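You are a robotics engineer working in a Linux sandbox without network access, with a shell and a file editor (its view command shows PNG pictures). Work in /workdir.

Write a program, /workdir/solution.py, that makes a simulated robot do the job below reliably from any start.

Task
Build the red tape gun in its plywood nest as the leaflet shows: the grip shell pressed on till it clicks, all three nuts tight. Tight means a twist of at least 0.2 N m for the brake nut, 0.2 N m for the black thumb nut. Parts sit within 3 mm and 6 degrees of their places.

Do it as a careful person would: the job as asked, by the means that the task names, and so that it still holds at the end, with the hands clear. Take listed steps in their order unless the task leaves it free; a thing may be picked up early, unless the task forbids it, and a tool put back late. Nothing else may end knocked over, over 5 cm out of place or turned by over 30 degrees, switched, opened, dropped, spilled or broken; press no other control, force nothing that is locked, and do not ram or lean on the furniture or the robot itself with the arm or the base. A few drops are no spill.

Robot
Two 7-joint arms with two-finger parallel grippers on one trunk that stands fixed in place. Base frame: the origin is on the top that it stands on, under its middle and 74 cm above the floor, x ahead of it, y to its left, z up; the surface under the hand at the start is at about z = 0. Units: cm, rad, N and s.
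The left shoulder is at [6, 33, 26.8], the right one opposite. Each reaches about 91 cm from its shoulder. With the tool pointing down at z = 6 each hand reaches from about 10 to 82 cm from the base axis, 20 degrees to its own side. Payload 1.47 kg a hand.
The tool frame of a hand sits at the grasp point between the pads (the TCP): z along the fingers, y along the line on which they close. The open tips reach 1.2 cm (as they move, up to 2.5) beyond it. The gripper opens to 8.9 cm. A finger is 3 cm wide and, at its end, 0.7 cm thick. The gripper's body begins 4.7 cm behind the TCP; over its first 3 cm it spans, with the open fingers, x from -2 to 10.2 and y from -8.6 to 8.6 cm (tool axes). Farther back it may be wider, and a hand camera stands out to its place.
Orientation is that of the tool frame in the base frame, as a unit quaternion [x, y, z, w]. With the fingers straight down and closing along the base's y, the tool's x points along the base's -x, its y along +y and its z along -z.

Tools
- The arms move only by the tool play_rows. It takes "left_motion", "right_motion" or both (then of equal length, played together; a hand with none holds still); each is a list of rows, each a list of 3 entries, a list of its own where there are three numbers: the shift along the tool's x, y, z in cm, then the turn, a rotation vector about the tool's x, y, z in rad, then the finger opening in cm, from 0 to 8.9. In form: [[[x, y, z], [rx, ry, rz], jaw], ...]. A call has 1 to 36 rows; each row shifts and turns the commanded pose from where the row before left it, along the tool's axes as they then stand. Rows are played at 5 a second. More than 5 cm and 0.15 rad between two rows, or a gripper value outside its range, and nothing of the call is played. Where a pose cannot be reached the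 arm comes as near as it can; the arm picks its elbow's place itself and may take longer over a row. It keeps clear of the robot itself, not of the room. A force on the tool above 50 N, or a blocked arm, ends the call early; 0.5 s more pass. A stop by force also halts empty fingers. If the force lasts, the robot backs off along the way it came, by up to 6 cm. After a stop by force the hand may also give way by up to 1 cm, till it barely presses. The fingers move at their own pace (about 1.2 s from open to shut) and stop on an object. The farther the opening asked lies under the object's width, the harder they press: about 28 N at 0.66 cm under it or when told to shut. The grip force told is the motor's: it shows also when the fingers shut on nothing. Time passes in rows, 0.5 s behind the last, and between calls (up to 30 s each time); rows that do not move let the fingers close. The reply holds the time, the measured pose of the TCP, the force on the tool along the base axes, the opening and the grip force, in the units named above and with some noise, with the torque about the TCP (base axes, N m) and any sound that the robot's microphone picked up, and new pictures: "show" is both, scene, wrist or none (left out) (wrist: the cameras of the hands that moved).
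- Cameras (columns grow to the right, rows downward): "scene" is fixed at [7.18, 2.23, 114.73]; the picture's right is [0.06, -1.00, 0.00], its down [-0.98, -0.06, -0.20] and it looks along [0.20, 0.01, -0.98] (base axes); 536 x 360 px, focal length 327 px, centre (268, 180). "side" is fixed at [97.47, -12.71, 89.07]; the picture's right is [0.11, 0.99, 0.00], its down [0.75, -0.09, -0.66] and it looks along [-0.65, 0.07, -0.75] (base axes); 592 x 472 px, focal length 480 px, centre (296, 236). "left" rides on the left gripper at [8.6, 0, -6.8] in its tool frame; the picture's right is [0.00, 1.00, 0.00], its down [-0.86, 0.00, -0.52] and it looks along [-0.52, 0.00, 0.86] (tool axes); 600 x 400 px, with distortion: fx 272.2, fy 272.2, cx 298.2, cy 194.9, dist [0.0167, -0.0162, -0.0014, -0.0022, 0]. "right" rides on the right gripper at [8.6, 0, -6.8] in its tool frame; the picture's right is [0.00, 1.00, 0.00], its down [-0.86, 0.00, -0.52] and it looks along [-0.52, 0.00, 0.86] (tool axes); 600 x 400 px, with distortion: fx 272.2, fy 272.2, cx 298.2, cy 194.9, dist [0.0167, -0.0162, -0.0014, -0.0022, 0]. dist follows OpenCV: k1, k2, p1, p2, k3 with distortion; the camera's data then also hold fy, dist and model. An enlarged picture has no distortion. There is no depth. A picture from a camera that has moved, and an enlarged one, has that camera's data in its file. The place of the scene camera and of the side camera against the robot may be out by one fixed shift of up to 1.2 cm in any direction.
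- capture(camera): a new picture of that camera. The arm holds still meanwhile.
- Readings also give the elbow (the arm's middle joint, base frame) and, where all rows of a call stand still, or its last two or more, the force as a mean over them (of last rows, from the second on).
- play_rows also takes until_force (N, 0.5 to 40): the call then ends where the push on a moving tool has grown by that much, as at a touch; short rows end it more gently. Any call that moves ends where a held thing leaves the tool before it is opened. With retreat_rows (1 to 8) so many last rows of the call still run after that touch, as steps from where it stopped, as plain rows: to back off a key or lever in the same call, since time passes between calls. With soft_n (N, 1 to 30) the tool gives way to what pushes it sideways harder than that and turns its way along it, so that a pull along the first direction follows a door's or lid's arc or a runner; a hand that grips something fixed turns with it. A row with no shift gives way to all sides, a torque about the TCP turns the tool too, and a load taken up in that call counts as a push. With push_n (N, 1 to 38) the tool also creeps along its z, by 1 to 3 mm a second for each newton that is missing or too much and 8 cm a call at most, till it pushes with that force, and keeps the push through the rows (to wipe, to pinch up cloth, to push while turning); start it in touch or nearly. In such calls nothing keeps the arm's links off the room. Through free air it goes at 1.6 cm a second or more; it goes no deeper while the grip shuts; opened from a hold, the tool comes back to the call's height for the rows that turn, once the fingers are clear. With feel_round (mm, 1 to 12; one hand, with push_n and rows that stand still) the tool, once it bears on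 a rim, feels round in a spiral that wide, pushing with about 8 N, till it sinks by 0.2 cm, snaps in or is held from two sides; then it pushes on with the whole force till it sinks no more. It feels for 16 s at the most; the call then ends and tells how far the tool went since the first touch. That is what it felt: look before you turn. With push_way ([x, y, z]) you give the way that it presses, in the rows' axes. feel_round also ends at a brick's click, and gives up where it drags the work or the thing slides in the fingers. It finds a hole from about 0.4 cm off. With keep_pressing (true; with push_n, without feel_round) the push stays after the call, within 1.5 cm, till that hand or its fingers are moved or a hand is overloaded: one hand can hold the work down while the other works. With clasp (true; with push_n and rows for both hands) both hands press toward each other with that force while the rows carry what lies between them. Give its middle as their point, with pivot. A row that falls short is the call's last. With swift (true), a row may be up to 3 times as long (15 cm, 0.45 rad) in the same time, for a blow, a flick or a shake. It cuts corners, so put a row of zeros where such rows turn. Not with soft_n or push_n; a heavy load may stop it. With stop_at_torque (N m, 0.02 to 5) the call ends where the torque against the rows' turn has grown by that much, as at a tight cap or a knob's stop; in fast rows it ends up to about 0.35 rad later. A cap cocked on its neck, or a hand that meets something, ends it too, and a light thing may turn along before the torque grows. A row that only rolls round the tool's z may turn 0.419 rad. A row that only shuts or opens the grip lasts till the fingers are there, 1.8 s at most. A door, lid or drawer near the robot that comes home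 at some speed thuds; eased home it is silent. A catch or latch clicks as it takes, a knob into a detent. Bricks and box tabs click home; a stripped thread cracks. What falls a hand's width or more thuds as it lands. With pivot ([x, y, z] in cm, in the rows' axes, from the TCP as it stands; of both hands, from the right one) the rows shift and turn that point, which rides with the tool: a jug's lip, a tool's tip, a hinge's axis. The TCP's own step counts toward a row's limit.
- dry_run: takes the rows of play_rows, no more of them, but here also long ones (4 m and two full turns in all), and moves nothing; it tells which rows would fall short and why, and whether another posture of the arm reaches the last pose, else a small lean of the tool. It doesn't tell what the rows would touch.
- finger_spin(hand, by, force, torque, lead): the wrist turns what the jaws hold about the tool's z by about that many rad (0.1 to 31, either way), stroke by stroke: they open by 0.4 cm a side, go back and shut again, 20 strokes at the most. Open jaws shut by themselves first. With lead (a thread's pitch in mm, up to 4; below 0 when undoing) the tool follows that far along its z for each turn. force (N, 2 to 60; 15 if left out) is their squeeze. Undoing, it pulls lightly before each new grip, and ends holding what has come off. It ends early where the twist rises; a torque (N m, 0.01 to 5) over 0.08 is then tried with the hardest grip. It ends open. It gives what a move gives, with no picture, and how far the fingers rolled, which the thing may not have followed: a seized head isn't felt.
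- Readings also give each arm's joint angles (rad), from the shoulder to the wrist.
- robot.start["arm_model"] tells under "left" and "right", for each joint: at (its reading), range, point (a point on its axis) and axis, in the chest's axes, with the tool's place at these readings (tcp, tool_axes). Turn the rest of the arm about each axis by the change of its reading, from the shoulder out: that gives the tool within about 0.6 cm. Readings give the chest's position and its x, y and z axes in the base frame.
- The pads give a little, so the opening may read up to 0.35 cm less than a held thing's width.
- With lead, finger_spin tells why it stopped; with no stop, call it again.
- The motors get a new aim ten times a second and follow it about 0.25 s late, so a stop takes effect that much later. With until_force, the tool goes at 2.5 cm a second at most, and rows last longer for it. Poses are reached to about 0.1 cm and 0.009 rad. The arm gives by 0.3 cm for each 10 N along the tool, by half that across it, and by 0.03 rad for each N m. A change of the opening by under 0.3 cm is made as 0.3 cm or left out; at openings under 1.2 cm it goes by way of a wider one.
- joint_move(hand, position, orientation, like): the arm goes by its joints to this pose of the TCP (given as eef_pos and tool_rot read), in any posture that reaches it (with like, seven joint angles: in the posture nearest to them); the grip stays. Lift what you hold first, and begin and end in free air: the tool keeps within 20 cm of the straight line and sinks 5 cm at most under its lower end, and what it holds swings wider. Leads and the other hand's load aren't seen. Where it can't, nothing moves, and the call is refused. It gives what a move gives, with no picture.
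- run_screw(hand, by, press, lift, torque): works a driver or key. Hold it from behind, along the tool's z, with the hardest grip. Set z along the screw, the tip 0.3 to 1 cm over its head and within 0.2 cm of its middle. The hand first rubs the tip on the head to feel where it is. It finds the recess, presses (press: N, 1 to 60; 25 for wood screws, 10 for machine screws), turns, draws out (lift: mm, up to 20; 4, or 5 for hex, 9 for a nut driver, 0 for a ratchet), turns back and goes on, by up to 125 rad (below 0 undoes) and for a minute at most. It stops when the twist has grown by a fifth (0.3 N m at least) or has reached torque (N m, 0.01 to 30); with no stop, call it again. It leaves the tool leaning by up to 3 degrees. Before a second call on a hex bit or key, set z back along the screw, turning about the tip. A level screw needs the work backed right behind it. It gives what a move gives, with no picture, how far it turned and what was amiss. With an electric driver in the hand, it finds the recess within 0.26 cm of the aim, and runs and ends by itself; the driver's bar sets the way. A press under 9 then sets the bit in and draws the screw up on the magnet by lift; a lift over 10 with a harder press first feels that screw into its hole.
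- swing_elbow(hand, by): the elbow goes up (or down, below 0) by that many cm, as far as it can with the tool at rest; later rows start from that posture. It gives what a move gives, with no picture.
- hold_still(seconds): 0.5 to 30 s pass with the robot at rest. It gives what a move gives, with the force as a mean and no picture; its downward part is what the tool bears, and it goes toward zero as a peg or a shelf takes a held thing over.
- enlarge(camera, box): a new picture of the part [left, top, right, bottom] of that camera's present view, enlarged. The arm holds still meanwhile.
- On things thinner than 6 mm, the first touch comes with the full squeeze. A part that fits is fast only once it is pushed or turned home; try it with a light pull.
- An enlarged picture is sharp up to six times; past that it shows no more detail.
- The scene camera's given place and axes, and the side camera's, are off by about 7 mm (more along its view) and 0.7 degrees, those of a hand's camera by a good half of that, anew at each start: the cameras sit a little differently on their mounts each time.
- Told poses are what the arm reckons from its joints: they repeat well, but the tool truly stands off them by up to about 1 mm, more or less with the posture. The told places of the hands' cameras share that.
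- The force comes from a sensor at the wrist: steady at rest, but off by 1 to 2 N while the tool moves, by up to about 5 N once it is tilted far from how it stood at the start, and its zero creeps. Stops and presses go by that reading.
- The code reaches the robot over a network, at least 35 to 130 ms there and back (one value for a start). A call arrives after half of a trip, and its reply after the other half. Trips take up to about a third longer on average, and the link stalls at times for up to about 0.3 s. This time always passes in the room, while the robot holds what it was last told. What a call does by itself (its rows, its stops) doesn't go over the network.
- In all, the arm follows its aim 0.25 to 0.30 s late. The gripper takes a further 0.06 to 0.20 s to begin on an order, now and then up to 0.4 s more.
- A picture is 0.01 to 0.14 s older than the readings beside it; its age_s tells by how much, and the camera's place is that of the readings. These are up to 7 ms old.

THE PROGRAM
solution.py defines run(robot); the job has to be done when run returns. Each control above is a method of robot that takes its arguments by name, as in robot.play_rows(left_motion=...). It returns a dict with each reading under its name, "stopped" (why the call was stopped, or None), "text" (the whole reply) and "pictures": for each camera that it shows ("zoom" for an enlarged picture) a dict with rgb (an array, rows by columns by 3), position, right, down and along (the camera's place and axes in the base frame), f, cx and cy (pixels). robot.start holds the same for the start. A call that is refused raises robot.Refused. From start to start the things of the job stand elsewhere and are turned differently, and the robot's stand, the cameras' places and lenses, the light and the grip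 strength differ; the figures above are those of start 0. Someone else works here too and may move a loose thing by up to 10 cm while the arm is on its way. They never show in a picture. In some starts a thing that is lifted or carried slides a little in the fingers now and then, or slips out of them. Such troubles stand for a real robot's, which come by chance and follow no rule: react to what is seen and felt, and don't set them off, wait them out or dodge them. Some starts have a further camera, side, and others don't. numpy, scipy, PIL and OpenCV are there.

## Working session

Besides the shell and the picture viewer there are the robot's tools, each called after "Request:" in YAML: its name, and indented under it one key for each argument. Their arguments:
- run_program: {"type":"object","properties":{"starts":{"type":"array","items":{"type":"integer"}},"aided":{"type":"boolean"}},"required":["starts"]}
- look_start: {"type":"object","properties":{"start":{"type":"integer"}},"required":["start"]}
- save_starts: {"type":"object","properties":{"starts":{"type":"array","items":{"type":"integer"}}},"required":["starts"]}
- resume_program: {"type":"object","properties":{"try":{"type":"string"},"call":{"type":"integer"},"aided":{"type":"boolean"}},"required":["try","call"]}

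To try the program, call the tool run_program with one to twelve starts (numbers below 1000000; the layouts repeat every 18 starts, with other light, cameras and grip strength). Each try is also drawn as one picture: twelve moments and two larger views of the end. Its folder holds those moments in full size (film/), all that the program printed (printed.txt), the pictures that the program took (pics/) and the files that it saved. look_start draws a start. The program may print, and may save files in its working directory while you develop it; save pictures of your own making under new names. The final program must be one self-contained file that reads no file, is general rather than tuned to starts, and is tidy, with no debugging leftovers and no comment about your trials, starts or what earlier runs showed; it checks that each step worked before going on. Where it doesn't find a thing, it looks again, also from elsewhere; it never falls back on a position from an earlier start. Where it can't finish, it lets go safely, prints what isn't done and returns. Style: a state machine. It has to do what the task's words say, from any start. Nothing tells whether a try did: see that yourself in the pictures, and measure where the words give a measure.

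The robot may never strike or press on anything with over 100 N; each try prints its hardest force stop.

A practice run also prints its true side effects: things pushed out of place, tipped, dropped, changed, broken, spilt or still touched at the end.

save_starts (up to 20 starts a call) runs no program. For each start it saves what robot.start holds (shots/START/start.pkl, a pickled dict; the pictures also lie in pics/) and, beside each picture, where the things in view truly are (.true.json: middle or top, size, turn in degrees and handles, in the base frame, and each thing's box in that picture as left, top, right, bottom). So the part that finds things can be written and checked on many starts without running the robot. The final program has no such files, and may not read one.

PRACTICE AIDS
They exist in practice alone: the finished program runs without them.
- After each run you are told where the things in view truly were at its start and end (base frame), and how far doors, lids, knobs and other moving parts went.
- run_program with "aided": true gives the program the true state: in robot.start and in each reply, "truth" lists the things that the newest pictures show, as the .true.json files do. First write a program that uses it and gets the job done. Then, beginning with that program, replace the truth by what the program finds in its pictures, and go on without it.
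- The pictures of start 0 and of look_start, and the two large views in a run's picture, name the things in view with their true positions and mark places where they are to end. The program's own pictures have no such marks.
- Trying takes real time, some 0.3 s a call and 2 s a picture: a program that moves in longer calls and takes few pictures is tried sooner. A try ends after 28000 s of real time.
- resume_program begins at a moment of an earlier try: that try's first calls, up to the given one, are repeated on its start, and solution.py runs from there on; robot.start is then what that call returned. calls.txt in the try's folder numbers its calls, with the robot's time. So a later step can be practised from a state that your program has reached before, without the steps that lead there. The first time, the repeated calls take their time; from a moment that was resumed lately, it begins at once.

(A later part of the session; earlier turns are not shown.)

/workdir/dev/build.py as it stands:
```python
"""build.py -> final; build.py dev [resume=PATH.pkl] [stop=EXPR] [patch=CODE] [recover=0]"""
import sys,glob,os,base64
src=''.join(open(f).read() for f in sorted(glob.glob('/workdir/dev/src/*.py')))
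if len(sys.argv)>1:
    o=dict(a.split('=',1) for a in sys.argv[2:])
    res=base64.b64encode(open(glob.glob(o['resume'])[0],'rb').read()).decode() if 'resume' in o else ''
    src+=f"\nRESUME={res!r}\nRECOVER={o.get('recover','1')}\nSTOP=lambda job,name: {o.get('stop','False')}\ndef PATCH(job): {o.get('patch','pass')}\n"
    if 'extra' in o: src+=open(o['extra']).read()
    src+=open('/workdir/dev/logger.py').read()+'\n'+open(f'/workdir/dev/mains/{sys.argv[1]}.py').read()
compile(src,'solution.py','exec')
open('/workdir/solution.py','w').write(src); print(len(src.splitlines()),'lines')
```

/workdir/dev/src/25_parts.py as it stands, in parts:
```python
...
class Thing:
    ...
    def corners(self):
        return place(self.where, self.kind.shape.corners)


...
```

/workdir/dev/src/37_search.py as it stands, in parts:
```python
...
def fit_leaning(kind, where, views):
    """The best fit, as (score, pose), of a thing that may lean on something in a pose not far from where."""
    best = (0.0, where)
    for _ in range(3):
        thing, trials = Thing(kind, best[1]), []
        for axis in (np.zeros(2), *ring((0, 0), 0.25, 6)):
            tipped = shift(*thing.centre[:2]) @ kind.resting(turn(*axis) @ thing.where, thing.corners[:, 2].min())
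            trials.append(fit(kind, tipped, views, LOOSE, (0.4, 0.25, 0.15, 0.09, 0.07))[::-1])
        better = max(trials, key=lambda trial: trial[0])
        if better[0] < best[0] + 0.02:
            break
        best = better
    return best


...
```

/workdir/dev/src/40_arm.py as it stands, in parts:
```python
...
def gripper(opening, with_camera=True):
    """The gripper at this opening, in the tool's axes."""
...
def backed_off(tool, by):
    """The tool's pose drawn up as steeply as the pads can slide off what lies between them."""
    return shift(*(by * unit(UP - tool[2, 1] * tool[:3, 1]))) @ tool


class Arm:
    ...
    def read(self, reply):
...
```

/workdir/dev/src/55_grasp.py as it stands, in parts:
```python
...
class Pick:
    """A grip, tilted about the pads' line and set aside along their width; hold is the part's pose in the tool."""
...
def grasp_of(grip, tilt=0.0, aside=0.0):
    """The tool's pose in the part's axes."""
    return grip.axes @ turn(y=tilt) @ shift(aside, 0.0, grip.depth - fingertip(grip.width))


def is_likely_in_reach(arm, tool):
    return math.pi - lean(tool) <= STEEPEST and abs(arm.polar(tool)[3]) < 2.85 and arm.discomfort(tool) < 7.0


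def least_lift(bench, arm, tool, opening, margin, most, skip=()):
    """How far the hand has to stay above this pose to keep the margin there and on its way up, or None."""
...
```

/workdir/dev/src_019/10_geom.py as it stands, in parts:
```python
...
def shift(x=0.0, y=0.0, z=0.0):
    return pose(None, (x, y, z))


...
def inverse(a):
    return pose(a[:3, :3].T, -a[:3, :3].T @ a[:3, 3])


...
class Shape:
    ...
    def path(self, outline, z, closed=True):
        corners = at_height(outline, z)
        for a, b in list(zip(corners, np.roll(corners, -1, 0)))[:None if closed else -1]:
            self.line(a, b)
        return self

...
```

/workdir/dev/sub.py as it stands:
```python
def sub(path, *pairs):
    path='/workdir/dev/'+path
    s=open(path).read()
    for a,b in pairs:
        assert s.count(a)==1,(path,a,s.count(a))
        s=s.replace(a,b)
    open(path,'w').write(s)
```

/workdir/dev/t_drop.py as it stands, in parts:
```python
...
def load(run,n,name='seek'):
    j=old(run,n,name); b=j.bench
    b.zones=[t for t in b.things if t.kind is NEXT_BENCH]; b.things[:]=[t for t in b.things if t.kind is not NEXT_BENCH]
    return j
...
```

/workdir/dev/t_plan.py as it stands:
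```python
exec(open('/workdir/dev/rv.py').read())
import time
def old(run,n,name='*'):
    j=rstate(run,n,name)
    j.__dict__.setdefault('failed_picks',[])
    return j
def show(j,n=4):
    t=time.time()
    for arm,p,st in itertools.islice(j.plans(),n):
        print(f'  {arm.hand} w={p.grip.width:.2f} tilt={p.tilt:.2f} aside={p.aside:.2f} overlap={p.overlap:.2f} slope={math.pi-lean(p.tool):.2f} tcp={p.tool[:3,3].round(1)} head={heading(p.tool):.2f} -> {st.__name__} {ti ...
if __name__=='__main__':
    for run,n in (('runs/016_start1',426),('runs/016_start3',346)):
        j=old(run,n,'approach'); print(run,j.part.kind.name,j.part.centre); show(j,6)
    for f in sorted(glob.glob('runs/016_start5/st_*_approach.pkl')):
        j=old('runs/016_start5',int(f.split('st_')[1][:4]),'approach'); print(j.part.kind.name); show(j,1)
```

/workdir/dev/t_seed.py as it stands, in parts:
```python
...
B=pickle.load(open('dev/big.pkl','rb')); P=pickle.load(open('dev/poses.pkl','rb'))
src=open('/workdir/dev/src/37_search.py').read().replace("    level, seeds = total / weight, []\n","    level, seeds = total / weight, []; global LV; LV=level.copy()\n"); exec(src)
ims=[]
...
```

```bash
cd /workdir && cat > dev/t_guide.py <<'EOF'
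exec(open('/workdir/dev/t_drop.py').read().split("if __name__=='__main__':\n  for")[0])
run,n,mid=('runs/019_start3',254,(26,26.2,1))
j=load(run,n); k=j.part.kind
j.part.where=pickle.load(open('dev/guide_pose.pkl','rb')); j.failed_picks=[]
part=j.part; bench=j.bench
for arm in j.bench.arms:
  for gi,grip in list(enumerate(k.grips))[2:4]:
    ups=(part.where@grip.axes)[2,:3]
    for slope in (.6,-.6,.8,-.8):
        tilt=math.atan2(-ups[0],-ups[2])+slope
        for share in (0,1,-1):
            tool=part.where@grasp_of(grip,tilt,share*grip.slack)
            if not is_likely_in_reach(arm,tool): continue
            pick=Pick(grip,tilt,share,tool,inverse(tool)@part.where)
            most = part.corners[:, 2].max() - Thing(gripper(round(grip.width, 1)), tool).corners[:, 2].min()
            l1=least_lift(bench,arm,tool,pick.opening,0.12,most)
            l2=least_lift(bench,arm,tool,grip.width,0.12,most,(part,))
            if l2 is not None:
                t=backed_off(tool,l2); pick.hold=inverse(t)@part.where
            print(arm.hand,gi,slope,share,round(most,2),l1,l2,pick.overlap,Thing(gripper(round(grip.width, 1)), t).corners[:, 2].min())
EOF
python dev/t_guide.py
```

```text
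left 2 0.6 0 3.81 1.5411483504735806 1.7052235200816201 0.52 0.15999493025003497
left 2 0.6 1 3.24 0.9765075558004995 1.1405827254085392 0.52 0.1599966089669982
left 2 0.6 -1 4.37 2.105789145146662 2.2698643147547015 0.52 0.1599932515330722
left 2 0.8 0 3.85 1.6153861048341778 1.7536620678010557 0.46 0.15999478623881158
left 2 0.8 1 3.14 0.8980321466849798 1.0363081096518576 0.46 0.15999691898279567
left 2 0.8 -1 4.57 2.3327400629833757 2.4710160259502536 0.46 0.1599926534948275
left 2 -0.8 1 6.2 4.0947134531697404 4.0947134531697404 0.0 0.15998782612769435
left 3 -0.6 0 3.81 2.6035458734693537 2.6085514208939644 0.0 1.0633201454047283
left 3 -0.6 1 4.37 2.5978368798913056 2.619348562280412 0.0 0.5094764600174306
left 3 -0.6 -1 3.24 2.4176091449842527 2.417609190031134 0.0 1.4370192768997172
left 3 0.8 -1 4.57 2.332740062983376 2.471016025950254 0.44 0.1599926534948275
left 3 -0.8 0 5.48 None None 1.62 0.1599926534948275
left 3 -0.8 1 6.2 5.553067367557286 5.553067367557286 0.0 1.6183374047260495
left 3 -0.8 -1 4.76 None None 1.98 1.6183374047260495
right 2 0.6 0 3.81 1.5411483504735806 1.7052235200816201 0.52 0.15999493025003497
right 2 0.6 1 3.24 0.9765075558004995 1.1405827254085392 0.52 0.1599966089669982
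right 2 0.6 -1 4.37 2.105789145146662 2.2698643147547015 0.52 0.1599932515330722
right 2 0.8 0 3.85 1.6153861048341778 1.7536620678010557 0.46 0.15999478623881158
right 2 0.8 1 3.14 0.8980321466849798 1.0363081096518576 0.46 0.15999691898279567
right 2 0.8 -1 4.57 2.3327400629833757 2.4710160259502536 0.46 0.1599926534948275
right 3 -0.6 0 3.81 2.6035458734693537 2.6085514208939644 0.0 1.0633201454047283
right 3 -0.6 1 4.37 2.5978368798913056 2.619348562280412 0.0 0.5094764600174306
right 3 -0.6 -1 3.24 2.4176091449842527 2.417609190031134 0.0 1.4370192768997172
right 3 -0.8 0 5.48 None None 1.62 1.4370192768997172
right 3 -0.8 1 6.2 5.553067367557286 5.553067367557286 0.0 1.6183374047260495
right 3 -0.8 -1 4.76 None None 1.98 1.6183374047260495
```

```bash
cd /workdir && python - <<'EOF'
import sys; sys.path.insert(0,'dev')
from sub import sub
sub('src/37_search.py',("""        best = better
    return best
""","""        best = better
    return best[0], shift(z=max(0.0, -Thing(kind, best[1]).corners[:, 2].min())) @ best[1]
"""))
EOF
python dev/t_drop.py 2>&1 | grep -v "cand\|att" | sed -n 8,12p; python dev/build.py dev
```

```text
runs/019_start3 tape guide 0.63 [26.02 26.24  1.08] up=[ 0. -1. -0.] 4
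  right w=4.54 at=[1.7 0. ] tilt=1.28 aside=0.00 overlap=0.94 slope=0.30 tcp=[25.3 27.4  2.9] head=2.08 -> set_down grade 1 lean 0.28 3.3s
  right w=4.54 at=[1.7 0. ] tilt=1.28 aside=-0.50 overlap=0.96 slope=0.30 tcp=[25.6 27.   2.9] head=2.08 -> set_down grade 1 lean 0.28 3.3s
  right w=4.54 at=[1.7 0. ] tilt=1.28 aside=0.50 overlap=0.86 slope=0.30 tcp=[25.1 27.9  2.9] head=2.08 -> set_down grade 1 lean 0.28 3.3s
  right w=4.54 at=[1.7 0. ] tilt=1.28 aside=-1.00 overlap=0.96 slope=0.30 tcp=[25.8 26.6  2.9] head=2.08 -> set_down grade 1 lean 0.28 3.3s
2143 lines
```

Request:
run_program:
  starts: [1,3,6,8]
  aided: true

```text
start 1: the program ran to its end; ended at 1703 s after 754 calls; force stops 0; side effects: none; picture: runs/020_start1/film.png
truly, at the start (base frame, cm): brake pad middle [16.6, 18.2, 2.0], turned -91.0 degrees; tape hub middle [27.0, -44.6, 2.0], turned 173.0 degrees; blue tape roll middle [11.6, -50.3, 2.4], turned -98.0 degrees; brake spring middle [43.3, 1.4, 0.6], turned -105.0 degrees; brass washer middle [16.4, 6.4, 2.0], turned -91.0 degrees; tape guide middle [30.7, 15.3, 3.5], turned 130.0 degrees; tape wiper middle [47.5, 12.1, 2.5], turned -175.0 degrees; rubber roller middle [24.8, 2.8, 3.5], turned -81.0 degrees; spacer sleeve middle [39.9, 24.6, 2.6], turned 43.0 degrees; spacer sleeve middle [41.9, 19.3, 2.6], turned 94.0 degrees; side plate middle [44.2, -43.8, 1.4], turned -96.0 degrees; brake nut middle [22.9, -26.6, 0.8], turned -147.0 degrees; black thumb nut middle [21.9, -34.6, 0.8], turned -35.0 degrees; black thumb nut middle [47.8, -21.5, 0.8], turned -60.0 degrees; grip shell middle [33.1, -58.0, 0.9], turned -81.0 degrees; tape gun leaflet middle [62.3, -11.8, 13.3], turned -90.0 degrees
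truly, at the end (base frame, cm): brake pad middle [31.4, -22.6, 1.4], turned -151.0 degrees; tape hub middle [31.5, -22.7, 3.6], turned -142.0 degrees; blue tape roll middle [31.5, -22.7, 4.2], turned -82.0 degrees; brake spring middle [31.5, -22.7, 6.2], turned -135.0 degrees; brass washer middle [31.5, -22.6, 7.0], turned -151.0 degrees; tape guide middle [41.2, -19.3, 3.7], turned -90.0 degrees; tape wiper middle [43.1, -26.6, 3.9], turned -90.0 degrees; rubber roller middle [40.6, -21.4, 3.7], turned -171.0 degrees; spacer sleeve middle [39.7, -26.2, 3.8], turned -63.0 degrees; spacer sleeve middle [37.8, -16.4, 3.8], turned -22.0 degrees; side plate middle [40.4, -21.3, 6.5], turned -90.0 degrees; brake nut middle [31.5, -22.6, 7.9], turned -110.0 degrees; black thumb nut middle [39.7, -26.2, 7.4], turned -21.0 degrees; black thumb nut middle [37.8, -16.4, 7.5], turned 142.0 degrees; grip shell middle [32.6, -10.1, 3.6], turned 90.0 degrees; short divider middle [28.0, -75.5, 3.9], turned -90.0 degrees
The tape gun is built.
 last: report 754

start 3: the program ran to its end; ended at 2247 s after 1133 calls; force stops 0; side effects: none; picture: runs/020_start3/film.png
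truly, at the start (base frame, cm): brake pad middle [28.2, 15.8, 2.0], turned -89.0 degrees; tape hub middle [21.3, -19.6, 2.0], turned 127.0 degrees; blue tape roll middle [13.4, -49.8, 2.4], turned -42.0 degrees; brake spring middle [33.5, 12.6, 1.6], turned -98.0 degrees; brass washer middle [28.5, 4.0, 2.0], turned -89.0 degrees; tape guide middle [28.8, 24.0, 2.5], turned -43.0 degrees; tape wiper middle [17.4, -7.7, 2.5], turned 0.0 degrees; rubber roller middle [14.3, 3.7, 2.5], turned 153.0 degrees; spacer sleeve middle [23.3, -8.4, 2.6], turned 135.0 degrees; spacer sleeve middle [51.0, 7.9, 0.6], turned 91.0 degrees; side plate middle [44.7, -40.9, 1.4], turned -90.0 degrees; brake nut middle [37.8, -36.7, 0.8], turned -111.0 degrees; black thumb nut middle [55.2, -41.9, 0.8], turned -166.0 degrees; black thumb nut middle [41.3, -51.4, 0.8], turned -97.0 degrees; grip shell middle [55.4, -54.6, 0.9], turned 127.0 degrees; peg board middle [36.6, 10.0, 1.2], turned -89.0 degrees
truly, at the end (base frame, cm): brake pad middle [31.4, -22.7, 1.4], turned -131.0 degrees; tape hub middle [31.4, -22.7, 3.6], turned 111.0 degrees; blue tape roll middle [31.5, -22.7, 4.2], turned -27.0 degrees; brake spring middle [31.5, -22.6, 6.2], turned 140.0 degrees; brass washer middle [31.4, -22.6, 7.0], turned -133.0 degrees; tape guide middle [41.2, -19.3, 3.7], turned -90.0 degrees; tape wiper middle [43.1, -26.6, 3.9], turned -90.0 degrees; rubber roller middle [40.7, -21.5, 3.7], turned 48.0 degrees; spacer sleeve middle [37.8, -16.4, 3.8], turned -162.0 degrees; spacer sleeve middle [39.6, -26.2, 3.8], turned -44.0 degrees; side plate middle [40.4, -21.3, 6.5], turned -90.0 degrees; brake nut middle [31.5, -22.7, 7.9], turned -106.0 degrees; black thumb nut middle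 [39.7, -26.2, 7.4], turned -157.0 degrees; black thumb nut middle [37.8, -16.4, 7.5], turned -68.0 degrees; grip shell middle [32.6, -10.2, 3.6], turned -90.0 degrees; short divider middle [28.0, -75.5, 3.9], turned -90.0 degrees
TROUBLE spacer sleeve approach no hand can take the spacer sleeve
TROUBLE spacer sleeve approach no hand can take the spacer sleeve
TROUBLE spacer sleeve approach no hand can take the spacer sleeve
TROUBLE spacer sleeve approach no hand can take the spacer sleeve
TROUBLE spacer sleeve approach no hand can take the spacer sleeve
The tape gun is built.
 last: report 1133

start 6: the program ran to its end; ended at 1128 s after 1103 calls; force stops 0; side effects: none; picture: runs/020_start6/film.png
truly, at the start (base frame, cm): brake pad middle [28.4, 18.0, 2.0], turned -97.0 degrees; tape hub middle [22.8, -36.1, 2.0], turned 101.0 degrees; blue tape roll middle [21.7, -61.7, 2.4], turned -30.0 degrees; brake spring middle [45.4, 16.3, 1.6], turned 0.0 degrees; brass washer middle [27.0, 6.2, 2.0], turned -97.0 degrees; tape guide middle [14.3, 27.7, 2.5], turned -4.0 degrees; tape wiper middle [45.1, 8.4, 3.5], turned 52.0 degrees; rubber roller middle [56.7, 23.0, 2.5], turned -6.0 degrees; spacer sleeve middle [12.6, 16.6, 2.6], turned 10.0 degrees; spacer sleeve middle [42.1, -1.9, 1.8], turned -137.0 degrees; side plate middle [44.4, -44.5, 1.4], turned -96.0 degrees; brake nut middle [49.8, -58.3, 0.8], turned 50.0 degrees; black thumb nut middle [21.5, -18.4, 0.8], turned 39.0 degrees; black thumb nut middle [42.1, -55.2, 0.8], turned 31.0 degrees; grip shell middle [60.3, -46.0, 0.9], turned 77.0 degrees; tape gun leaflet middle [60.1, -12.8, 13.3], turned -90.0 degrees
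truly, at the end (base frame, cm): brake pad middle [28.4, 18.0, 2.0], turned -97.0 degrees; tape hub middle [22.8, -36.1, 2.0], turned 101.0 degrees; blue tape roll middle [21.7, -61.7, 2.4], turned -30.0 degrees; brake spring middle [45.4, 16.3, 1.6], turned 0.0 degrees; brass washer middle [27.0, 6.2, 2.0], turned -97.0 degrees; tape guide middle [14.3, 27.7, 2.5], turned -4.0 degrees; tape wiper middle [43.1, -26.7, 3.9], turned -90.0 degrees; rubber roller middle [56.7, 23.0, 2.5], turned -6.0 degrees; spacer sleeve middle [12.6, 16.6, 2.6], turned 10.0 degrees; spacer sleeve middle [42.1, -1.9, 1.8], turned -137.0 degrees; side plate middle [44.4, -44.5, 1.4], turned -96.0 degrees; brake nut middle [49.8, -58.3, 0.8], turned 50.0 degrees; black thumb nut middle [21.5, -18.4, 0.8], turned 39.0 degrees; black thumb nut middle [42.1, -55.2, 0.8], turned 31.0 degrees; grip shell middle [32.6, -10.2, 3.6], turned -90.0 degrees; short divider middle [28.0, -75.5, 3.9], turned -90.0 degrees
TROUBLE tape guide approach no hand can take the tape guide
TROUBLE tape guide approach no hand can take the tape guide
TROUBLE tape guide approach no hand can take the tape guide
TROUBLE tape guide approach no hand can take the tape guide
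TROUBLE tape guide approach no hand can take the tape guide
TROUBLE tape guide approach no hand can take the tape guide
TROUBLE tape guide approach no hand can take the tape guide
Not done, still to fit: tape guide, rubber roller, spacer sleeve, spacer sleeve, side plate, black thumb nut, black thumb nut, brake pad, tape hub, tape roll, b
 last: report 1103

start 8: the program ran to its end; ended at 2770 s after 1512 calls; force stops 0; side effects: none; picture: runs/020_start8/film.png
truly, at the start (base frame, cm): brake pad middle [22.0, 73.3, 2.0], turned -91.0 degrees; tape hub middle [18.1, 16.9, 2.0], turned 17.0 degrees; blue tape roll middle [-1.5, 13.3, 2.4], turned -139.0 degrees; brake spring middle [46.0, 83.2, 0.6], turned 10.0 degrees; brass washer middle [21.7, 61.5, 2.0], turned -91.0 degrees; tape guide middle [13.2, 69.9, 2.5], turned 86.0 degrees; tape wiper middle [39.3, 55.6, 1.7], turned 141.0 degrees; rubber roller middle [17.6, 44.7, 2.5], turned 161.0 degrees; spacer sleeve middle [12.8, 45.0, 2.6], turned -39.0 degrees; spacer sleeve middle [44.1, 68.9, 2.6], turned 170.0 degrees; side plate middle [29.6, 12.5, 1.4], turned -98.0 degrees; brake nut middle [38.1, 16.6, 0.8], turned 9.0 degrees; black thumb nut middle [15.9, -2.6, 0.8], turned -45.0 degrees; black thumb nut middle [48.4, 2.4, 0.8], turned -17.0 degrees; grip shell middle [30.9, -4.3, 0.9], turned 137.0 degrees; long divider middle [35.0, -20.5, 3.9], turned -90.0 degrees
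truly, at the end (base frame, cm): brake pad middle [26.4, 32.3, 1.4], turned 21.0 degrees; tape hub middle [26.5, 32.3, 3.6], turned 18.0 degrees; blue tape roll middle [26.4, 32.3, 4.2], turned 102.0 degrees; brake spring middle [26.5, 32.3, 6.2], turned -36.0 degrees; brass washer middle [26.7, 30.2, 2.8], turned -128.0 degrees; tape guide middle [36.1, 35.6, 3.7], turned -90.0 degrees; tape wiper middle [38.1, 28.3, 3.9], turned -90.0 degrees; rubber roller middle [35.7, 33.5, 3.7], turned 85.0 degrees; spacer sleeve middle [34.6, 28.8, 3.8], turned -108.0 degrees; spacer sleeve middle [32.9, 38.6, 3.8], turned 96.0 degrees; side plate middle [35.4, 33.7, 6.5], turned -90.0 degrees; brake nut middle [38.1, 16.6, 0.8], turned 9.0 degrees; black thumb nut middle [34.7, 28.7, 7.4], turned 10.0 degrees; black thumb nut middle [32.9, 38.5, 7.5], turned 6.0 degrees; grip shell middle [27.7, 44.8, 3.6], turned -90.0 degrees; blue candle bulb box middle [20.5, -64.5, 5.0], turned -94.0 degrees
TROUBLE brass washer seek the brass washer was not found again
TROUBLE brass washer seek the brass washer was not found again
TROUBLE brass washer seek the brass washer was not found again
TROUBLE brass washer seek the brass washer was not found again
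TROUBLE brass washer seek the brass washer was not found again
TROUBLE brass washer seek the brass washer was not found again
TROUBLE brass washer seek the brass washer was not found again
Not done, still to fit: brass washer, brake nut.
 last: report 1512
```

```bash
cd /workdir; for s in 1 3 6 8; do echo == $s; grep -n "TROUBLE\|^\[.*\(seek\|set_down\|recover\|nudge\|loosen\)\|FEEL\|confirm\|pick " runs/020_start$s/out.txt | cut -c1-190 | head -70; done
```

```text
== 1
7:   confirm side plate [ 44.2 -43.7   1.3] 0.72 (array([ 44.2, -43.8,   1.3]), array([-0.,  0.,  1.])) v31 6s
10:   confirm tape hub [ 26.9 -44.5   2. ] 0.59 (array([ 26.9, -44.5,   2. ]), array([0., 0., 1.])) v34 4s
14:   confirm brake nut [ 22.9 -26.7   0.8] 0.55 (array([ 22.9, -26.6,   0.7]), array([-0., -0.,  1.])) v37 4s
17:   confirm black thumb nut [ 47.6 -21.5   0.7] 0.62 (array([ 47.7, -21.5,   0.7]), array([-0.,  0.,  1.])) v40 6s
19:   confirm black thumb nut [ 21.8 -34.7   0.8] 0.66 (array([ 21.8, -34.6,   0.8]), array([-0.,  0.,  1.])) v43 5s
22:   confirm spacer sleeve [41.9 19.3  2.6] 0.71 (array([41.9, 19.3,  2.6]), array([ 0., -0.,  1.])) v46 3s
24:   confirm spacer sleeve [39.9 24.6  2.6] 0.67 (array([39.9, 24.6,  2.6]), array([0., 0., 1.])) v49 2s
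27:   confirm tape guide [30.6 15.1  3.5] 0.61 (array([30.6, 15.2,  3.5]), array([ 0., -0.,  1.])) v52 9s
29:   confirm brake spring [43.2  1.5  0.6] 0.58 (array([43.3,  1.5,  0.6]), array([0., 0., 1.])) v55 2s
33:   pick right w=3.40 tilt=0.00 aside=0.00 overlap=1.00 tcp=[ 33.1 -58.    3.1] -> carry
68:   pick right w=1.10 tilt=-0.00 aside=0.00 overlap=2.02 tcp=[49.3 12.9  5.5] -> carry
93:   pick right w=1.10 tilt=0.00 aside=0.00 overlap=2.02 tcp=[31.4 14.8  6.5] -> carry
118:   pick right w=2.80 tilt=0.00 aside=0.00 overlap=2.02 tcp=[24.7  2.8  6.5] -> carry
133:   FEEL moved [-0.09 -0.09 -4.55] in tool axes [-0.11  0.16  4.55] 
144:   pick right w=1.30 tilt=0.00 aside=0.00 overlap=2.02 tcp=[41.9 19.3  5.7] -> carry
169:   pick left w=1.30 tilt=-0.00 aside=0.00 overlap=2.02 tcp=[39.9 24.6  5.7] -> carry
194:   pick right w=5.40 tilt=0.00 aside=0.00 overlap=0.30 tcp=[ 44.6 -44.2   3. ] -> carry
219:   pick right w=2.58 tilt=-0.00 aside=-1.00 overlap=1.18 tcp=[ 48.7 -21.5   2.7] -> carry
250:   pick right w=2.58 tilt=-0.30 aside=0.00 overlap=1.06 tcp=[ 22.4 -34.7   3. ] -> set_down
255:[502 t=1052.2 cpu=131] set_down black thumb nut
262:   pick right w=2.58 tilt=-0.00 aside=0.00 overlap=1.18 tcp=[ 41.  -56.2   2.8] -> carry
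293:   pick right w=3.60 tilt=-0.00 aside=0.00 overlap=0.40 tcp=[16.6 18.2  4. ] -> carry
318:   pick right w=2.20 tilt=-0.00 aside=0.00 overlap=0.86 tcp=[ 26.9 -44.5   5.7] -> carry
343:   pick right w=1.11 tilt=-0.00 aside=0.00 overlap=1.52 tcp=[ 12.6 -54.1   5.8] -> carry
368:   pick right w=1.36 tilt=-0.00 aside=0.00 overlap=1.02 tcp=[43.3  1.5  2.7] -> carry
391:   FEEL moved [-0.09 -0.08 -3.21] in tool axes [0.07 0.05 3.21] stopped in row 2 (right hand): it sank and bears again, or is held from two sides; the commanded pose is now t
399:   pick right w=2.20 tilt=-0.00 aside=0.00 overlap=0.40 tcp=[16.4  6.4  4. ] -> carry
424:   pick left w=2.58 tilt=-0.00 aside=0.00 overlap=1.18 tcp=[ 22.9 -26.6   2.8] -> carry
== 3
8:   confirm tape roll [ 13.4 -49.8   2.4] 0.69 (array([ 13.4, -49.8,   2.4]), array([0., 0., 1.])) v31 3s
10:   confirm tape hub [ 21.4 -19.7   2. ] 0.62 (array([ 21.4, -19.6,   2. ]), array([0., 0., 1.])) v34 5s
13:   confirm brake pad [28.3 15.8  2. ] 0.82 (array([28.3, 15.8,  2. ]), array([ 0., -0.,  1.])) v37 2s
15:   confirm brake nut [ 37.8 -36.7   0.8] 0.69 (array([ 37.8, -36.6,   0.8]), array([-0., -0.,  1.])) v40 4s
18:   confirm black thumb nut [ 41.3 -51.4   0.8] 0.58 (array([ 41.3, -51.4,   0.8]), array([-0., -0.,  1.])) v43 4s
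20:   confirm black thumb nut [ 55.3 -41.9   0.8] 0.56 (array([ 55.2, -41.9,   0.7]), array([-0., -0.,  1.])) v46 4s
22:   confirm grip shell [33.4 20.2  1.3] 0.0 False v49 6s
23:   confirm grip shell [29.2 22.8  0.8] 0.0 False v52 3s
24:   confirm grip shell [ 69.6 -44.    0.8] 0.0 False v55 2s
26:   confirm spacer sleeve [23.3 -8.4  2.6] 0.84 (array([23.3, -8.4,  2.6]), array([ 0., -0.,  1.])) v58 3s
28:   confirm spacer sleeve [51.1  8.   0.8] 0.83 (array([51.1,  7.9,  0.6]), array([ 0.16,  0.99, -0.  ])) v61 3s
30:   confirm rubber roller [14.3  3.8  2.5] 0.68 (array([14.3,  3.7,  2.5]), array([ 0., -0.,  1.])) v64 3s
32:   confirm tape guide [28.8 24.1  2.5] 0.53 (array([28.8, 24.1,  2.5]), array([-0.,  0.,  1.])) v67 5s
34:   confirm brake spring [33.6 12.6  1.6] 0.7 (array([33.6, 12.7,  1.4]), array([ 0.1 , -0.04,  0.99])) v70 2s
37:   confirm grip shell [ 55.3 -54.5   0.9] 0.58 (array([ 55.4, -54.6,   1. ]), array([0.  , 0.07, 1.  ])) v91 4s
41:   pick right w=3.40 tilt=0.00 aside=0.00 overlap=1.22 tcp=[ 55.5 -54.5   3. ] -> carry
56:   FEEL moved [-0.05 -0.07 -0.22] in tool axes [-0.07 -0.05  0.22] 
75:   pick right w=1.10 tilt=-0.00 aside=0.00 overlap=2.02 tcp=[15.7 -8.4  5.5] -> carry
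79:[369 t=763.2 cpu=119] seek tape wiper
80:   confirm tape wiper [17.5 -7.5  2.5] 0.77 (array([17.5, -7.5,  2.5]), array([0., 0., 1.])) v110 6s
83:   pick right w=1.10 tilt=-0.00 aside=0.00 overlap=2.02 tcp=[15.6 -8.2  5.5] -> carry
108:   pick right w=1.10 tilt=0.00 aside=0.00 overlap=2.02 tcp=[28.  24.4  5.5] -> carry
133:   pick right w=2.80 tilt=0.00 aside=0.00 overlap=2.02 tcp=[14.3  3.7  5.5] -> carry
158:   pick right w=1.30 tilt=0.00 aside=0.00 overlap=2.02 tcp=[23.3 -8.4  5.7] -> carry
185:   pick right w=1.30 tilt=-0.97 aside=0.50 overlap=0.50 tcp=[49.1  8.1  3.3] -> carry
190:TROUBLE spacer sleeve approach no hand can take the spacer sleeve
192:[514 t=979.8 cpu=148] recover spacer sleeve
193:[516 t=989.0 cpu=148] seek spacer sleeve
194:   confirm spacer sleeve [51.2  7.9  0.7] 0.81 (array([51.1,  7.9,  0.7]), array([ 0.09,  1.  , -0.  ])) v154 3s
197:   pick left w=1.30 tilt=-0.77 aside=0.50 overlap=0.50 tcp=[48.8  7.6  3.1] -> set_down
202:TROUBLE spacer sleeve approach no hand can take the spacer sleeve
204:[542 t=1045.4 cpu=164] recover spacer sleeve
205:[544 t=1054.6 cpu=164] seek spacer sleeve
206:   confirm spacer sleeve [51.1  7.9  0.7] 0.79 (array([51.1,  7.9,  0.6]), array([-0.16,  0.99, -0.  ])) v162 4s
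209:   pick left w=1.30 tilt=-1.27 aside=0.50 overlap=0.58 tcp=[49.6  8.3  3.3] -> set_down
213:TROUBLE spacer sleeve approach no hand can take the spacer sleeve
215:[565 t=1105.1 cpu=183] recover spacer sleeve
216:[567 t=1115.1 cpu=183] seek spacer sleeve
217:   confirm spacer sleeve [51.2  7.9  0.7] 0.85 (array([51.1,  7.9,  0.6]), array([-0.16,  0.99,  0.  ])) v169 3s
220:   pick left w=1.30 tilt=-1.27 aside=0.50 overlap=0.54 tcp=[49.5  8.3  3.3] -> set_down
224:TROUBLE spacer sleeve approach no hand can take the spacer sleeve
226:[588 t=1165.7 cpu=203] recover spacer sleeve
227:[590 t=1176.0 cpu=203] seek spacer sleeve
228:   confirm spacer sleeve [51.2  7.9  0.7] 0.79 (array([51.1,  7.9,  0.6]), array([-0.12,  0.99,  0.  ])) v176 4s
231:   pick left w=1.30 tilt=1.27 aside=-0.50 overlap=0.66 tcp=[49.5  8.2  3.3] -> set_down
236:TROUBLE spacer sleeve approach no hand can take the spacer sleeve
238:[613 t=1231.0 cpu=223] recover spacer sleeve
239:[615 t=1240.4 cpu=223] seek spacer sleeve
240:   confirm spacer sleeve [51.1  7.8  0.6] 0.75 (array([51.1,  7.9,  0.7]), array([-0.,  1., -0.])) v184 3s
243:   pick left w=1.30 tilt=-0.77 aside=0.50 overlap=0.86 tcp=[48.8  7.9  3. ] -> set_down
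248:[642 t=1296.9 cpu=237] set_down spacer sleeve
254:[758 t=1318.2 cpu=241] seek spacer sleeve
255:   confirm spacer sleeve [ 14.  -11.2   2.6] 0.81 (array([ 14. , -11.1,   2.6]), array([ 0., -0.,  1.])) v193 3s
258:   pick left w=1.30 tilt=-0.00 aside=0.00 overlap=2.02 tcp=[ 14.  -11.1   5.7] -> carry
283:   pick right w=5.40 tilt=-0.00 aside=0.00 overlap=0.30 tcp=[ 45.2 -41.3   3.1] -> carry
308:   pick right w=2.58 tilt=0.00 aside=0.00 overlap=1.18 tcp=[ 41.3 -51.4   2.8] -> carry
339:   pick right w=2.58 tilt=0.00 aside=0.00 overlap=1.18 tcp=[ 55.2 -41.9   2.7] -> carry
370:   pick right w=3.60 tilt=0.00 aside=0.00 overlap=0.40 tcp=[28.3 15.8  4.1] -> carry
395:   pick right w=2.20 tilt=-0.00 aside=0.00 overlap=0.86 tcp=[ 21.4 -19.6   5.7] -> carry
420:   pick right w=1.11 tilt=-0.00 aside=0.00 overlap=1.52 tcp=[ 14.5 -53.7   5.8] -> carry
445:   pick right w=1.36 tilt=0.10 aside=0.00 overlap=0.90 tcp=[33.6 12.7  3.7] -> carry
472:   pick right w=2.20 tilt=0.00 aside=0.00 overlap=0.40 tcp=[28.5  4.   4.1] -> carry
497:   pick right w=2.58 tilt=0.00 aside=0.00 overlap=1.18 tcp=[ 37.8 -36.6   2.8] -> carry
== 6
9:   confirm tape hub [ 22.8 -36.    2. ] 0.66 (array([ 22.8, -36.1,   2. ]), array([0., 0., 1.])) v31 6s
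12:   confirm brake pad [28.4 17.9  2. ] 0.85 (array([28.4, 18. ,  2. ]), array([0., 0., 1.])) v34 1s
14:   confirm brake nut [ 49.8 -58.4   0.7] 0.8 (array([ 49.8, -58.3,   0.8]), array([-0., -0.,  1.])) v37 4s
16:   confirm brass washer [27.   6.3  2. ] 0.8 (array([27. ,  6.3,  2. ]), array([-0.,  0.,  1.])) v40 1s
18:   confirm black thumb nut [ 21.5 -18.4   0.7] 0.64 (array([ 21.4, -18.4,   0.7]), array([-0., -0.,  1.])) v43 4s
20:   confirm black thumb nut [ 42.1 -55.3   0.7] 0.75 (array([ 42.1, -55.2,   0.7]), array([-0., -0.,  1.])) v46 4s
24:   confirm spacer sleeve [42.1 -1.9  1.8] 0.85 (array([42.2, -1.8,  1.9]), array([-0.01,  0.92,  0.38])) v49 6s
26:   confirm rubber roller [56.6 23.   2.5] 0.82 (array([56.7, 23. ,  2.5]), array([-0.,  0.,  1.])) v52 3s
29:   confirm brake spring [45.5 16.3  1.6] 0.69 (array([45.4, 16.3,  1.4]), array([0.08, 0.  , 1.  ])) v55 2s
33:   pick right w=3.40 tilt=0.00 aside=0.00 overlap=1.22 tcp=[ 60.3 -46.    2.8] -> carry
48:   FEEL moved [ 0.03  0.02 -0.78] in tool axes [0.02 0.04 0.78] 
67:   pick right w=1.10 tilt=-0.00 aside=0.00 overlap=2.02 tcp=[44.4  6.6  6.5] -> carry
92:   pick left w=4.54 tilt=-0.30 aside=1.00 overlap=2.82 tcp=[14.7 27.7  4.2] -> set_down
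97:TROUBLE tape guide grasp the fingers met something on their way to the tape guide
99:[283 t=551.8 cpu=68] recover tape guide
100:[285 t=554.8 cpu=68] seek tape guide
101:   confirm tape guide [14.2 27.8  2.5] 0.63 (array([14.2, 27.8,  2.5]), array([-0., -0.,  1.])) v83 5s
104:TROUBLE tape guide approach no hand can take the tape guide
106:[382 t=621.3 cpu=78] recover tape guide
107:[384 t=624.4 cpu=78] seek tape guide
108:   confirm tape guide [14.2 27.8  2.5] 0.66 (array([14.2, 27.8,  2.5]), array([-0.,  0.,  1.])) v89 6s
111:TROUBLE tape guide approach no hand can take the tape guide
113:[488 t=689.9 cpu=89] recover tape guide
114:[490 t=693.0 cpu=89] seek tape guide
115:   confirm tape guide [14.2 27.8  2.5] 0.61 (array([14.2, 27.8,  2.4]), array([ 0., -0.,  1.])) v95 6s
118:TROUBLE tape guide approach no hand can take the tape guide
120:[584 t=758.0 cpu=100] recover tape guide
121:[586 t=761.0 cpu=100] seek tape guide
122:   confirm tape guide [14.2 27.8  2.5] 0.68 (array([14.2, 27.8,  2.5]), array([-0., -0.,  1.])) v101 7s
125:TROUBLE tape guide approach no hand can take the tape guide
127:[690 t=828.5 cpu=114] recover tape guide
128:[692 t=831.8 cpu=114] seek tape guide
129:   confirm tape guide [14.2 27.8  2.5] 0.66 (array([14.2, 27.8,  2.5]), array([-0.,  0.,  1.])) v107 7s
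132:TROUBLE tape guide approach no hand can take the tape guide
134:[796 t=899.2 cpu=127] recover tape guide
135:[798 t=902.6 cpu=127] seek tape guide
136:   confirm tape guide [14.2 27.8  2.5] 0.66 (array([14.2, 27.8,  2.4]), array([-0.,  0.,  1.])) v113 7s
139:TROUBLE tape guide approach no hand can take the tape guide
141:[893 t=972.5 cpu=141] recover tape guide
142:[895 t=975.6 cpu=141] seek tape guide
143:   confirm tape guide [14.2 27.8  2.5] 0.66 (array([14.2, 27.8,  2.5]), array([-0., -0.,  1.])) v119 8s
146:TROUBLE tape guide approach no hand can take the tape guide
148:[1001 t=1049.0 cpu=155] recover tape guide
149:[1003 t=1052.2 cpu=155] seek tape guide
150:   confirm tape guide [14.2 27.8  2.5] 0.67 (array([14.2, 27.8,  2.4]), array([-0.,  0.,  1.])) v125 7s
153:TROUBLE tape guide approach no hand can take the tape guide
== 8
8:   confirm tape roll [-1.5 13.3  2.4] 0.52 (array([-1.5, 13.3,  2.4]), array([-0., -0.,  1.])) v31 3s
10:   confirm tape hub [18.1 16.8  2. ] 0.54 (array([18.1, 16.9,  2. ]), array([0., 0., 1.])) v34 4s
12:   confirm tape wiper [39.3 55.5  1.5] 0.66 (array([39.2, 55.7,  1.7]), array([ 0.02, -0.98,  0.21])) v37 11s
15:   confirm brake nut [38.  16.6  0.7] 0.74 (array([38.1, 16.6,  0.8]), array([-0., -0.,  1.])) v40 4s
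19:   confirm black thumb nut [15.9 -2.7  0.8] 0.77 (array([15.9, -2.6,  0.8]), array([ 0., -0.,  1.])) v43 4s
21:   confirm grip shell [30.8 -4.2  0.8] 0.57 (array([30.9, -4.2,  0.9]), array([ 0., -0.,  1.])) v46 4s
23:   confirm spacer sleeve [44.2 68.8  2.6] 0.86 (array([44.2, 68.9,  2.7]), array([ 0., -0.,  1.])) v49 4s
25:   confirm spacer sleeve [12.8 44.9  2.6] 0.84 (array([12.7, 45. ,  2.6]), array([-0., -0.,  1.])) v52 2s
27:   confirm rubber roller [17.6 44.6  2.5] 0.83 (array([17.6, 44.7,  2.5]), array([0., 0., 1.])) v55 4s
33:   pick left w=3.40 tilt=0.00 aside=0.00 overlap=1.06 tcp=[30.9 -4.2  3.1] -> carry
67:   pick left w=6.80 tilt=-0.55 aside=0.00 overlap=1.54 tcp=[38.4 54.5  3.5] -> set_down
72:[277 t=537.7 cpu=118] set_down tape wiper
79:   pick left w=1.10 tilt=0.00 aside=0.00 overlap=2.00 tcp=[49.2 18.   5.5] -> carry
104:   pick left w=1.10 tilt=-0.00 aside=0.00 overlap=2.02 tcp=[13.3 69.   5.5] -> carry
129:   pick left w=2.80 tilt=-0.00 aside=0.50 overlap=2.02 tcp=[18.  45.   5.5] -> carry
154:   pick left w=1.30 tilt=0.00 aside=0.00 overlap=2.02 tcp=[44.2 68.9  5.8] -> carry
183:   pick left w=1.30 tilt=-0.30 aside=0.00 overlap=2.06 tcp=[13.  45.4  5.6] -> set_down
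188:[414 t=726.1 cpu=125] set_down spacer sleeve
195:   pick left w=1.30 tilt=0.00 aside=0.00 overlap=2.00 tcp=[50.  19.9  5.7] -> carry
210:   FEEL moved [-0.01 -0.01 -6.62] in tool axes [0.03 0.1  6.62] 
221:   pick left w=5.40 tilt=0.00 aside=0.00 overlap=0.30 tcp=[30.  12.1  3. ] -> carry
246:   pick left w=2.58 tilt=-0.00 aside=0.00 overlap=1.18 tcp=[48.3  2.4  2.8] -> carry
261:   FEEL moved [-0.12  0.03 -0.57] in tool axes [-0.12 -0.03  0.57] stopped in row 2 (left hand): it sank and bears again, or is held from two sides; the commanded pose is now th
278:   pick left w=2.58 tilt=0.00 aside=0.00 overlap=1.18 tcp=[15.9 -2.6  2.8] -> carry
309:   pick left w=3.60 tilt=0.00 aside=0.00 overlap=0.40 tcp=[22.  73.2  4. ] -> set_down
314:[577 t=1248.9 cpu=136] set_down brake pad
321:   pick right w=3.60 tilt=0.00 aside=0.00 overlap=0.26 tcp=[32.  -1.2  2.6] -> carry
329:TROUBLE brake pad carry the right arm was stopped on its way: stopped in row 13 (right hand): the held thing left the tool; the comman
331:[597 t=1290.4 cpu=139] recover brake pad
332:[599 t=1293.9 cpu=139] seek brake pad
333:   confirm brake pad [29.9 21.8  1.6] 0.87 (array([29.9, 22. ,  1. ]), array([-0.  ,  0.45,  0.89])) v159 2s
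336:   pick right w=3.60 tilt=-0.41 aside=0.00 overlap=0.36 tcp=[30.4 21.8  3.2] -> carry
361:   pick right w=2.20 tilt=-0.00 aside=0.00 overlap=0.86 tcp=[18.1 16.9  5.7] -> carry
386:   pick right w=1.11 tilt=0.00 aside=0.00 overlap=1.52 tcp=[ 2.  15.3  5.8] -> set_down
391:[714 t=1466.5 cpu=155] set_down tape roll
398:   pick right w=1.11 tilt=0.00 aside=0.00 overlap=1.50 tcp=[35.2 -3.7  5.8] -> carry
423:   pick left w=1.36 tilt=0.00 aside=0.00 overlap=1.02 tcp=[46.  83.1  2.7] -> set_down
428:[761 t=1531.5 cpu=158] set_down brake spring
435:   pick right w=1.36 tilt=0.00 aside=0.00 overlap=1.00 tcp=[32.  -1.3  2.7] -> carry
460:   pick left w=2.20 tilt=0.00 aside=0.00 overlap=0.40 tcp=[21.7 61.4  4.1] -> set_down
465:[812 t=1615.2 cpu=163] set_down brass washer
472:   pick right w=2.20 tilt=0.00 aside=0.00 overlap=0.26 tcp=[32.  -1.2  2.7] -> carry
478:TROUBLE brass washer grasp the right arm was stopped on its way: stopped in row 6 (right hand): the held thing left the tool; the command
480:[830 t=1652.0 cpu=165] recover brass washer
481:[832 t=1655.4 cpu=165] seek brass washer
482:   confirm brass washer [32.2 -1.   0.2] 0.79 (array([32.2, -1. ,  0.2]), array([-0.,  0.,  1.])) v212 1s
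485:   pick right w=2.20 tilt=-0.00 aside=0.00 overlap=0.24 tcp=[32.2 -1.   2.7] -> carry
492:TROUBLE brass washer carry the right arm was stopped on its way: stopped in row 15 (right hand): the held thing left the tool; the comman
494:[861 t=1705.8 cpu=169] recover brass washer
495:[863 t=1708.9 cpu=169] seek brass washer
496:   confirm brass washer [30.9 25.5  0.2] 0.0 False v220 0s
497:   confirm brass washer [28.5 27.9  0.2] 0.0 False v223 0s
499:   confirm brass washer [31.2 13.4  0.2] 0.0 False v244 0s
500:   confirm brass washer [28.4 13.8  0.2] 0.0 False v247 0s
502:TROUBLE brass washer seek the brass washer was not found again
504:[980 t=1911.8 cpu=174] recover brass washer
505:[982 t=1914.5 cpu=174] seek brass washer
508:TROUBLE brass washer seek the brass washer was not found again
510:[1049 t=2037.2 cpu=177] recover brass washer
511:[1051 t=2040.7 cpu=177] seek brass washer
513:   confirm brass washer [28.  13.8  0.2] 0.0 False v292 0s
514:   confirm brass washer [31.2 13.4  0.2] 0.0 False v295 0s
516:TROUBLE brass washer seek the brass washer was not found again
518:[1157 t=2187.3 cpu=181] recover brass washer
519:[1159 t=2189.8 cpu=181] seek brass washer
521:   confirm brass washer [67.6 73.8  0.2] 0.0 False v316 0s
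522:   confirm brass washer [69.2 72.2  0.2] 0.0 False v316 0s
524:TROUBLE brass washer seek the brass washer was not found again
526:[1265 t=2304.5 cpu=184] recover brass washer
527:[1267 t=2310.8 cpu=184] seek brass washer
```

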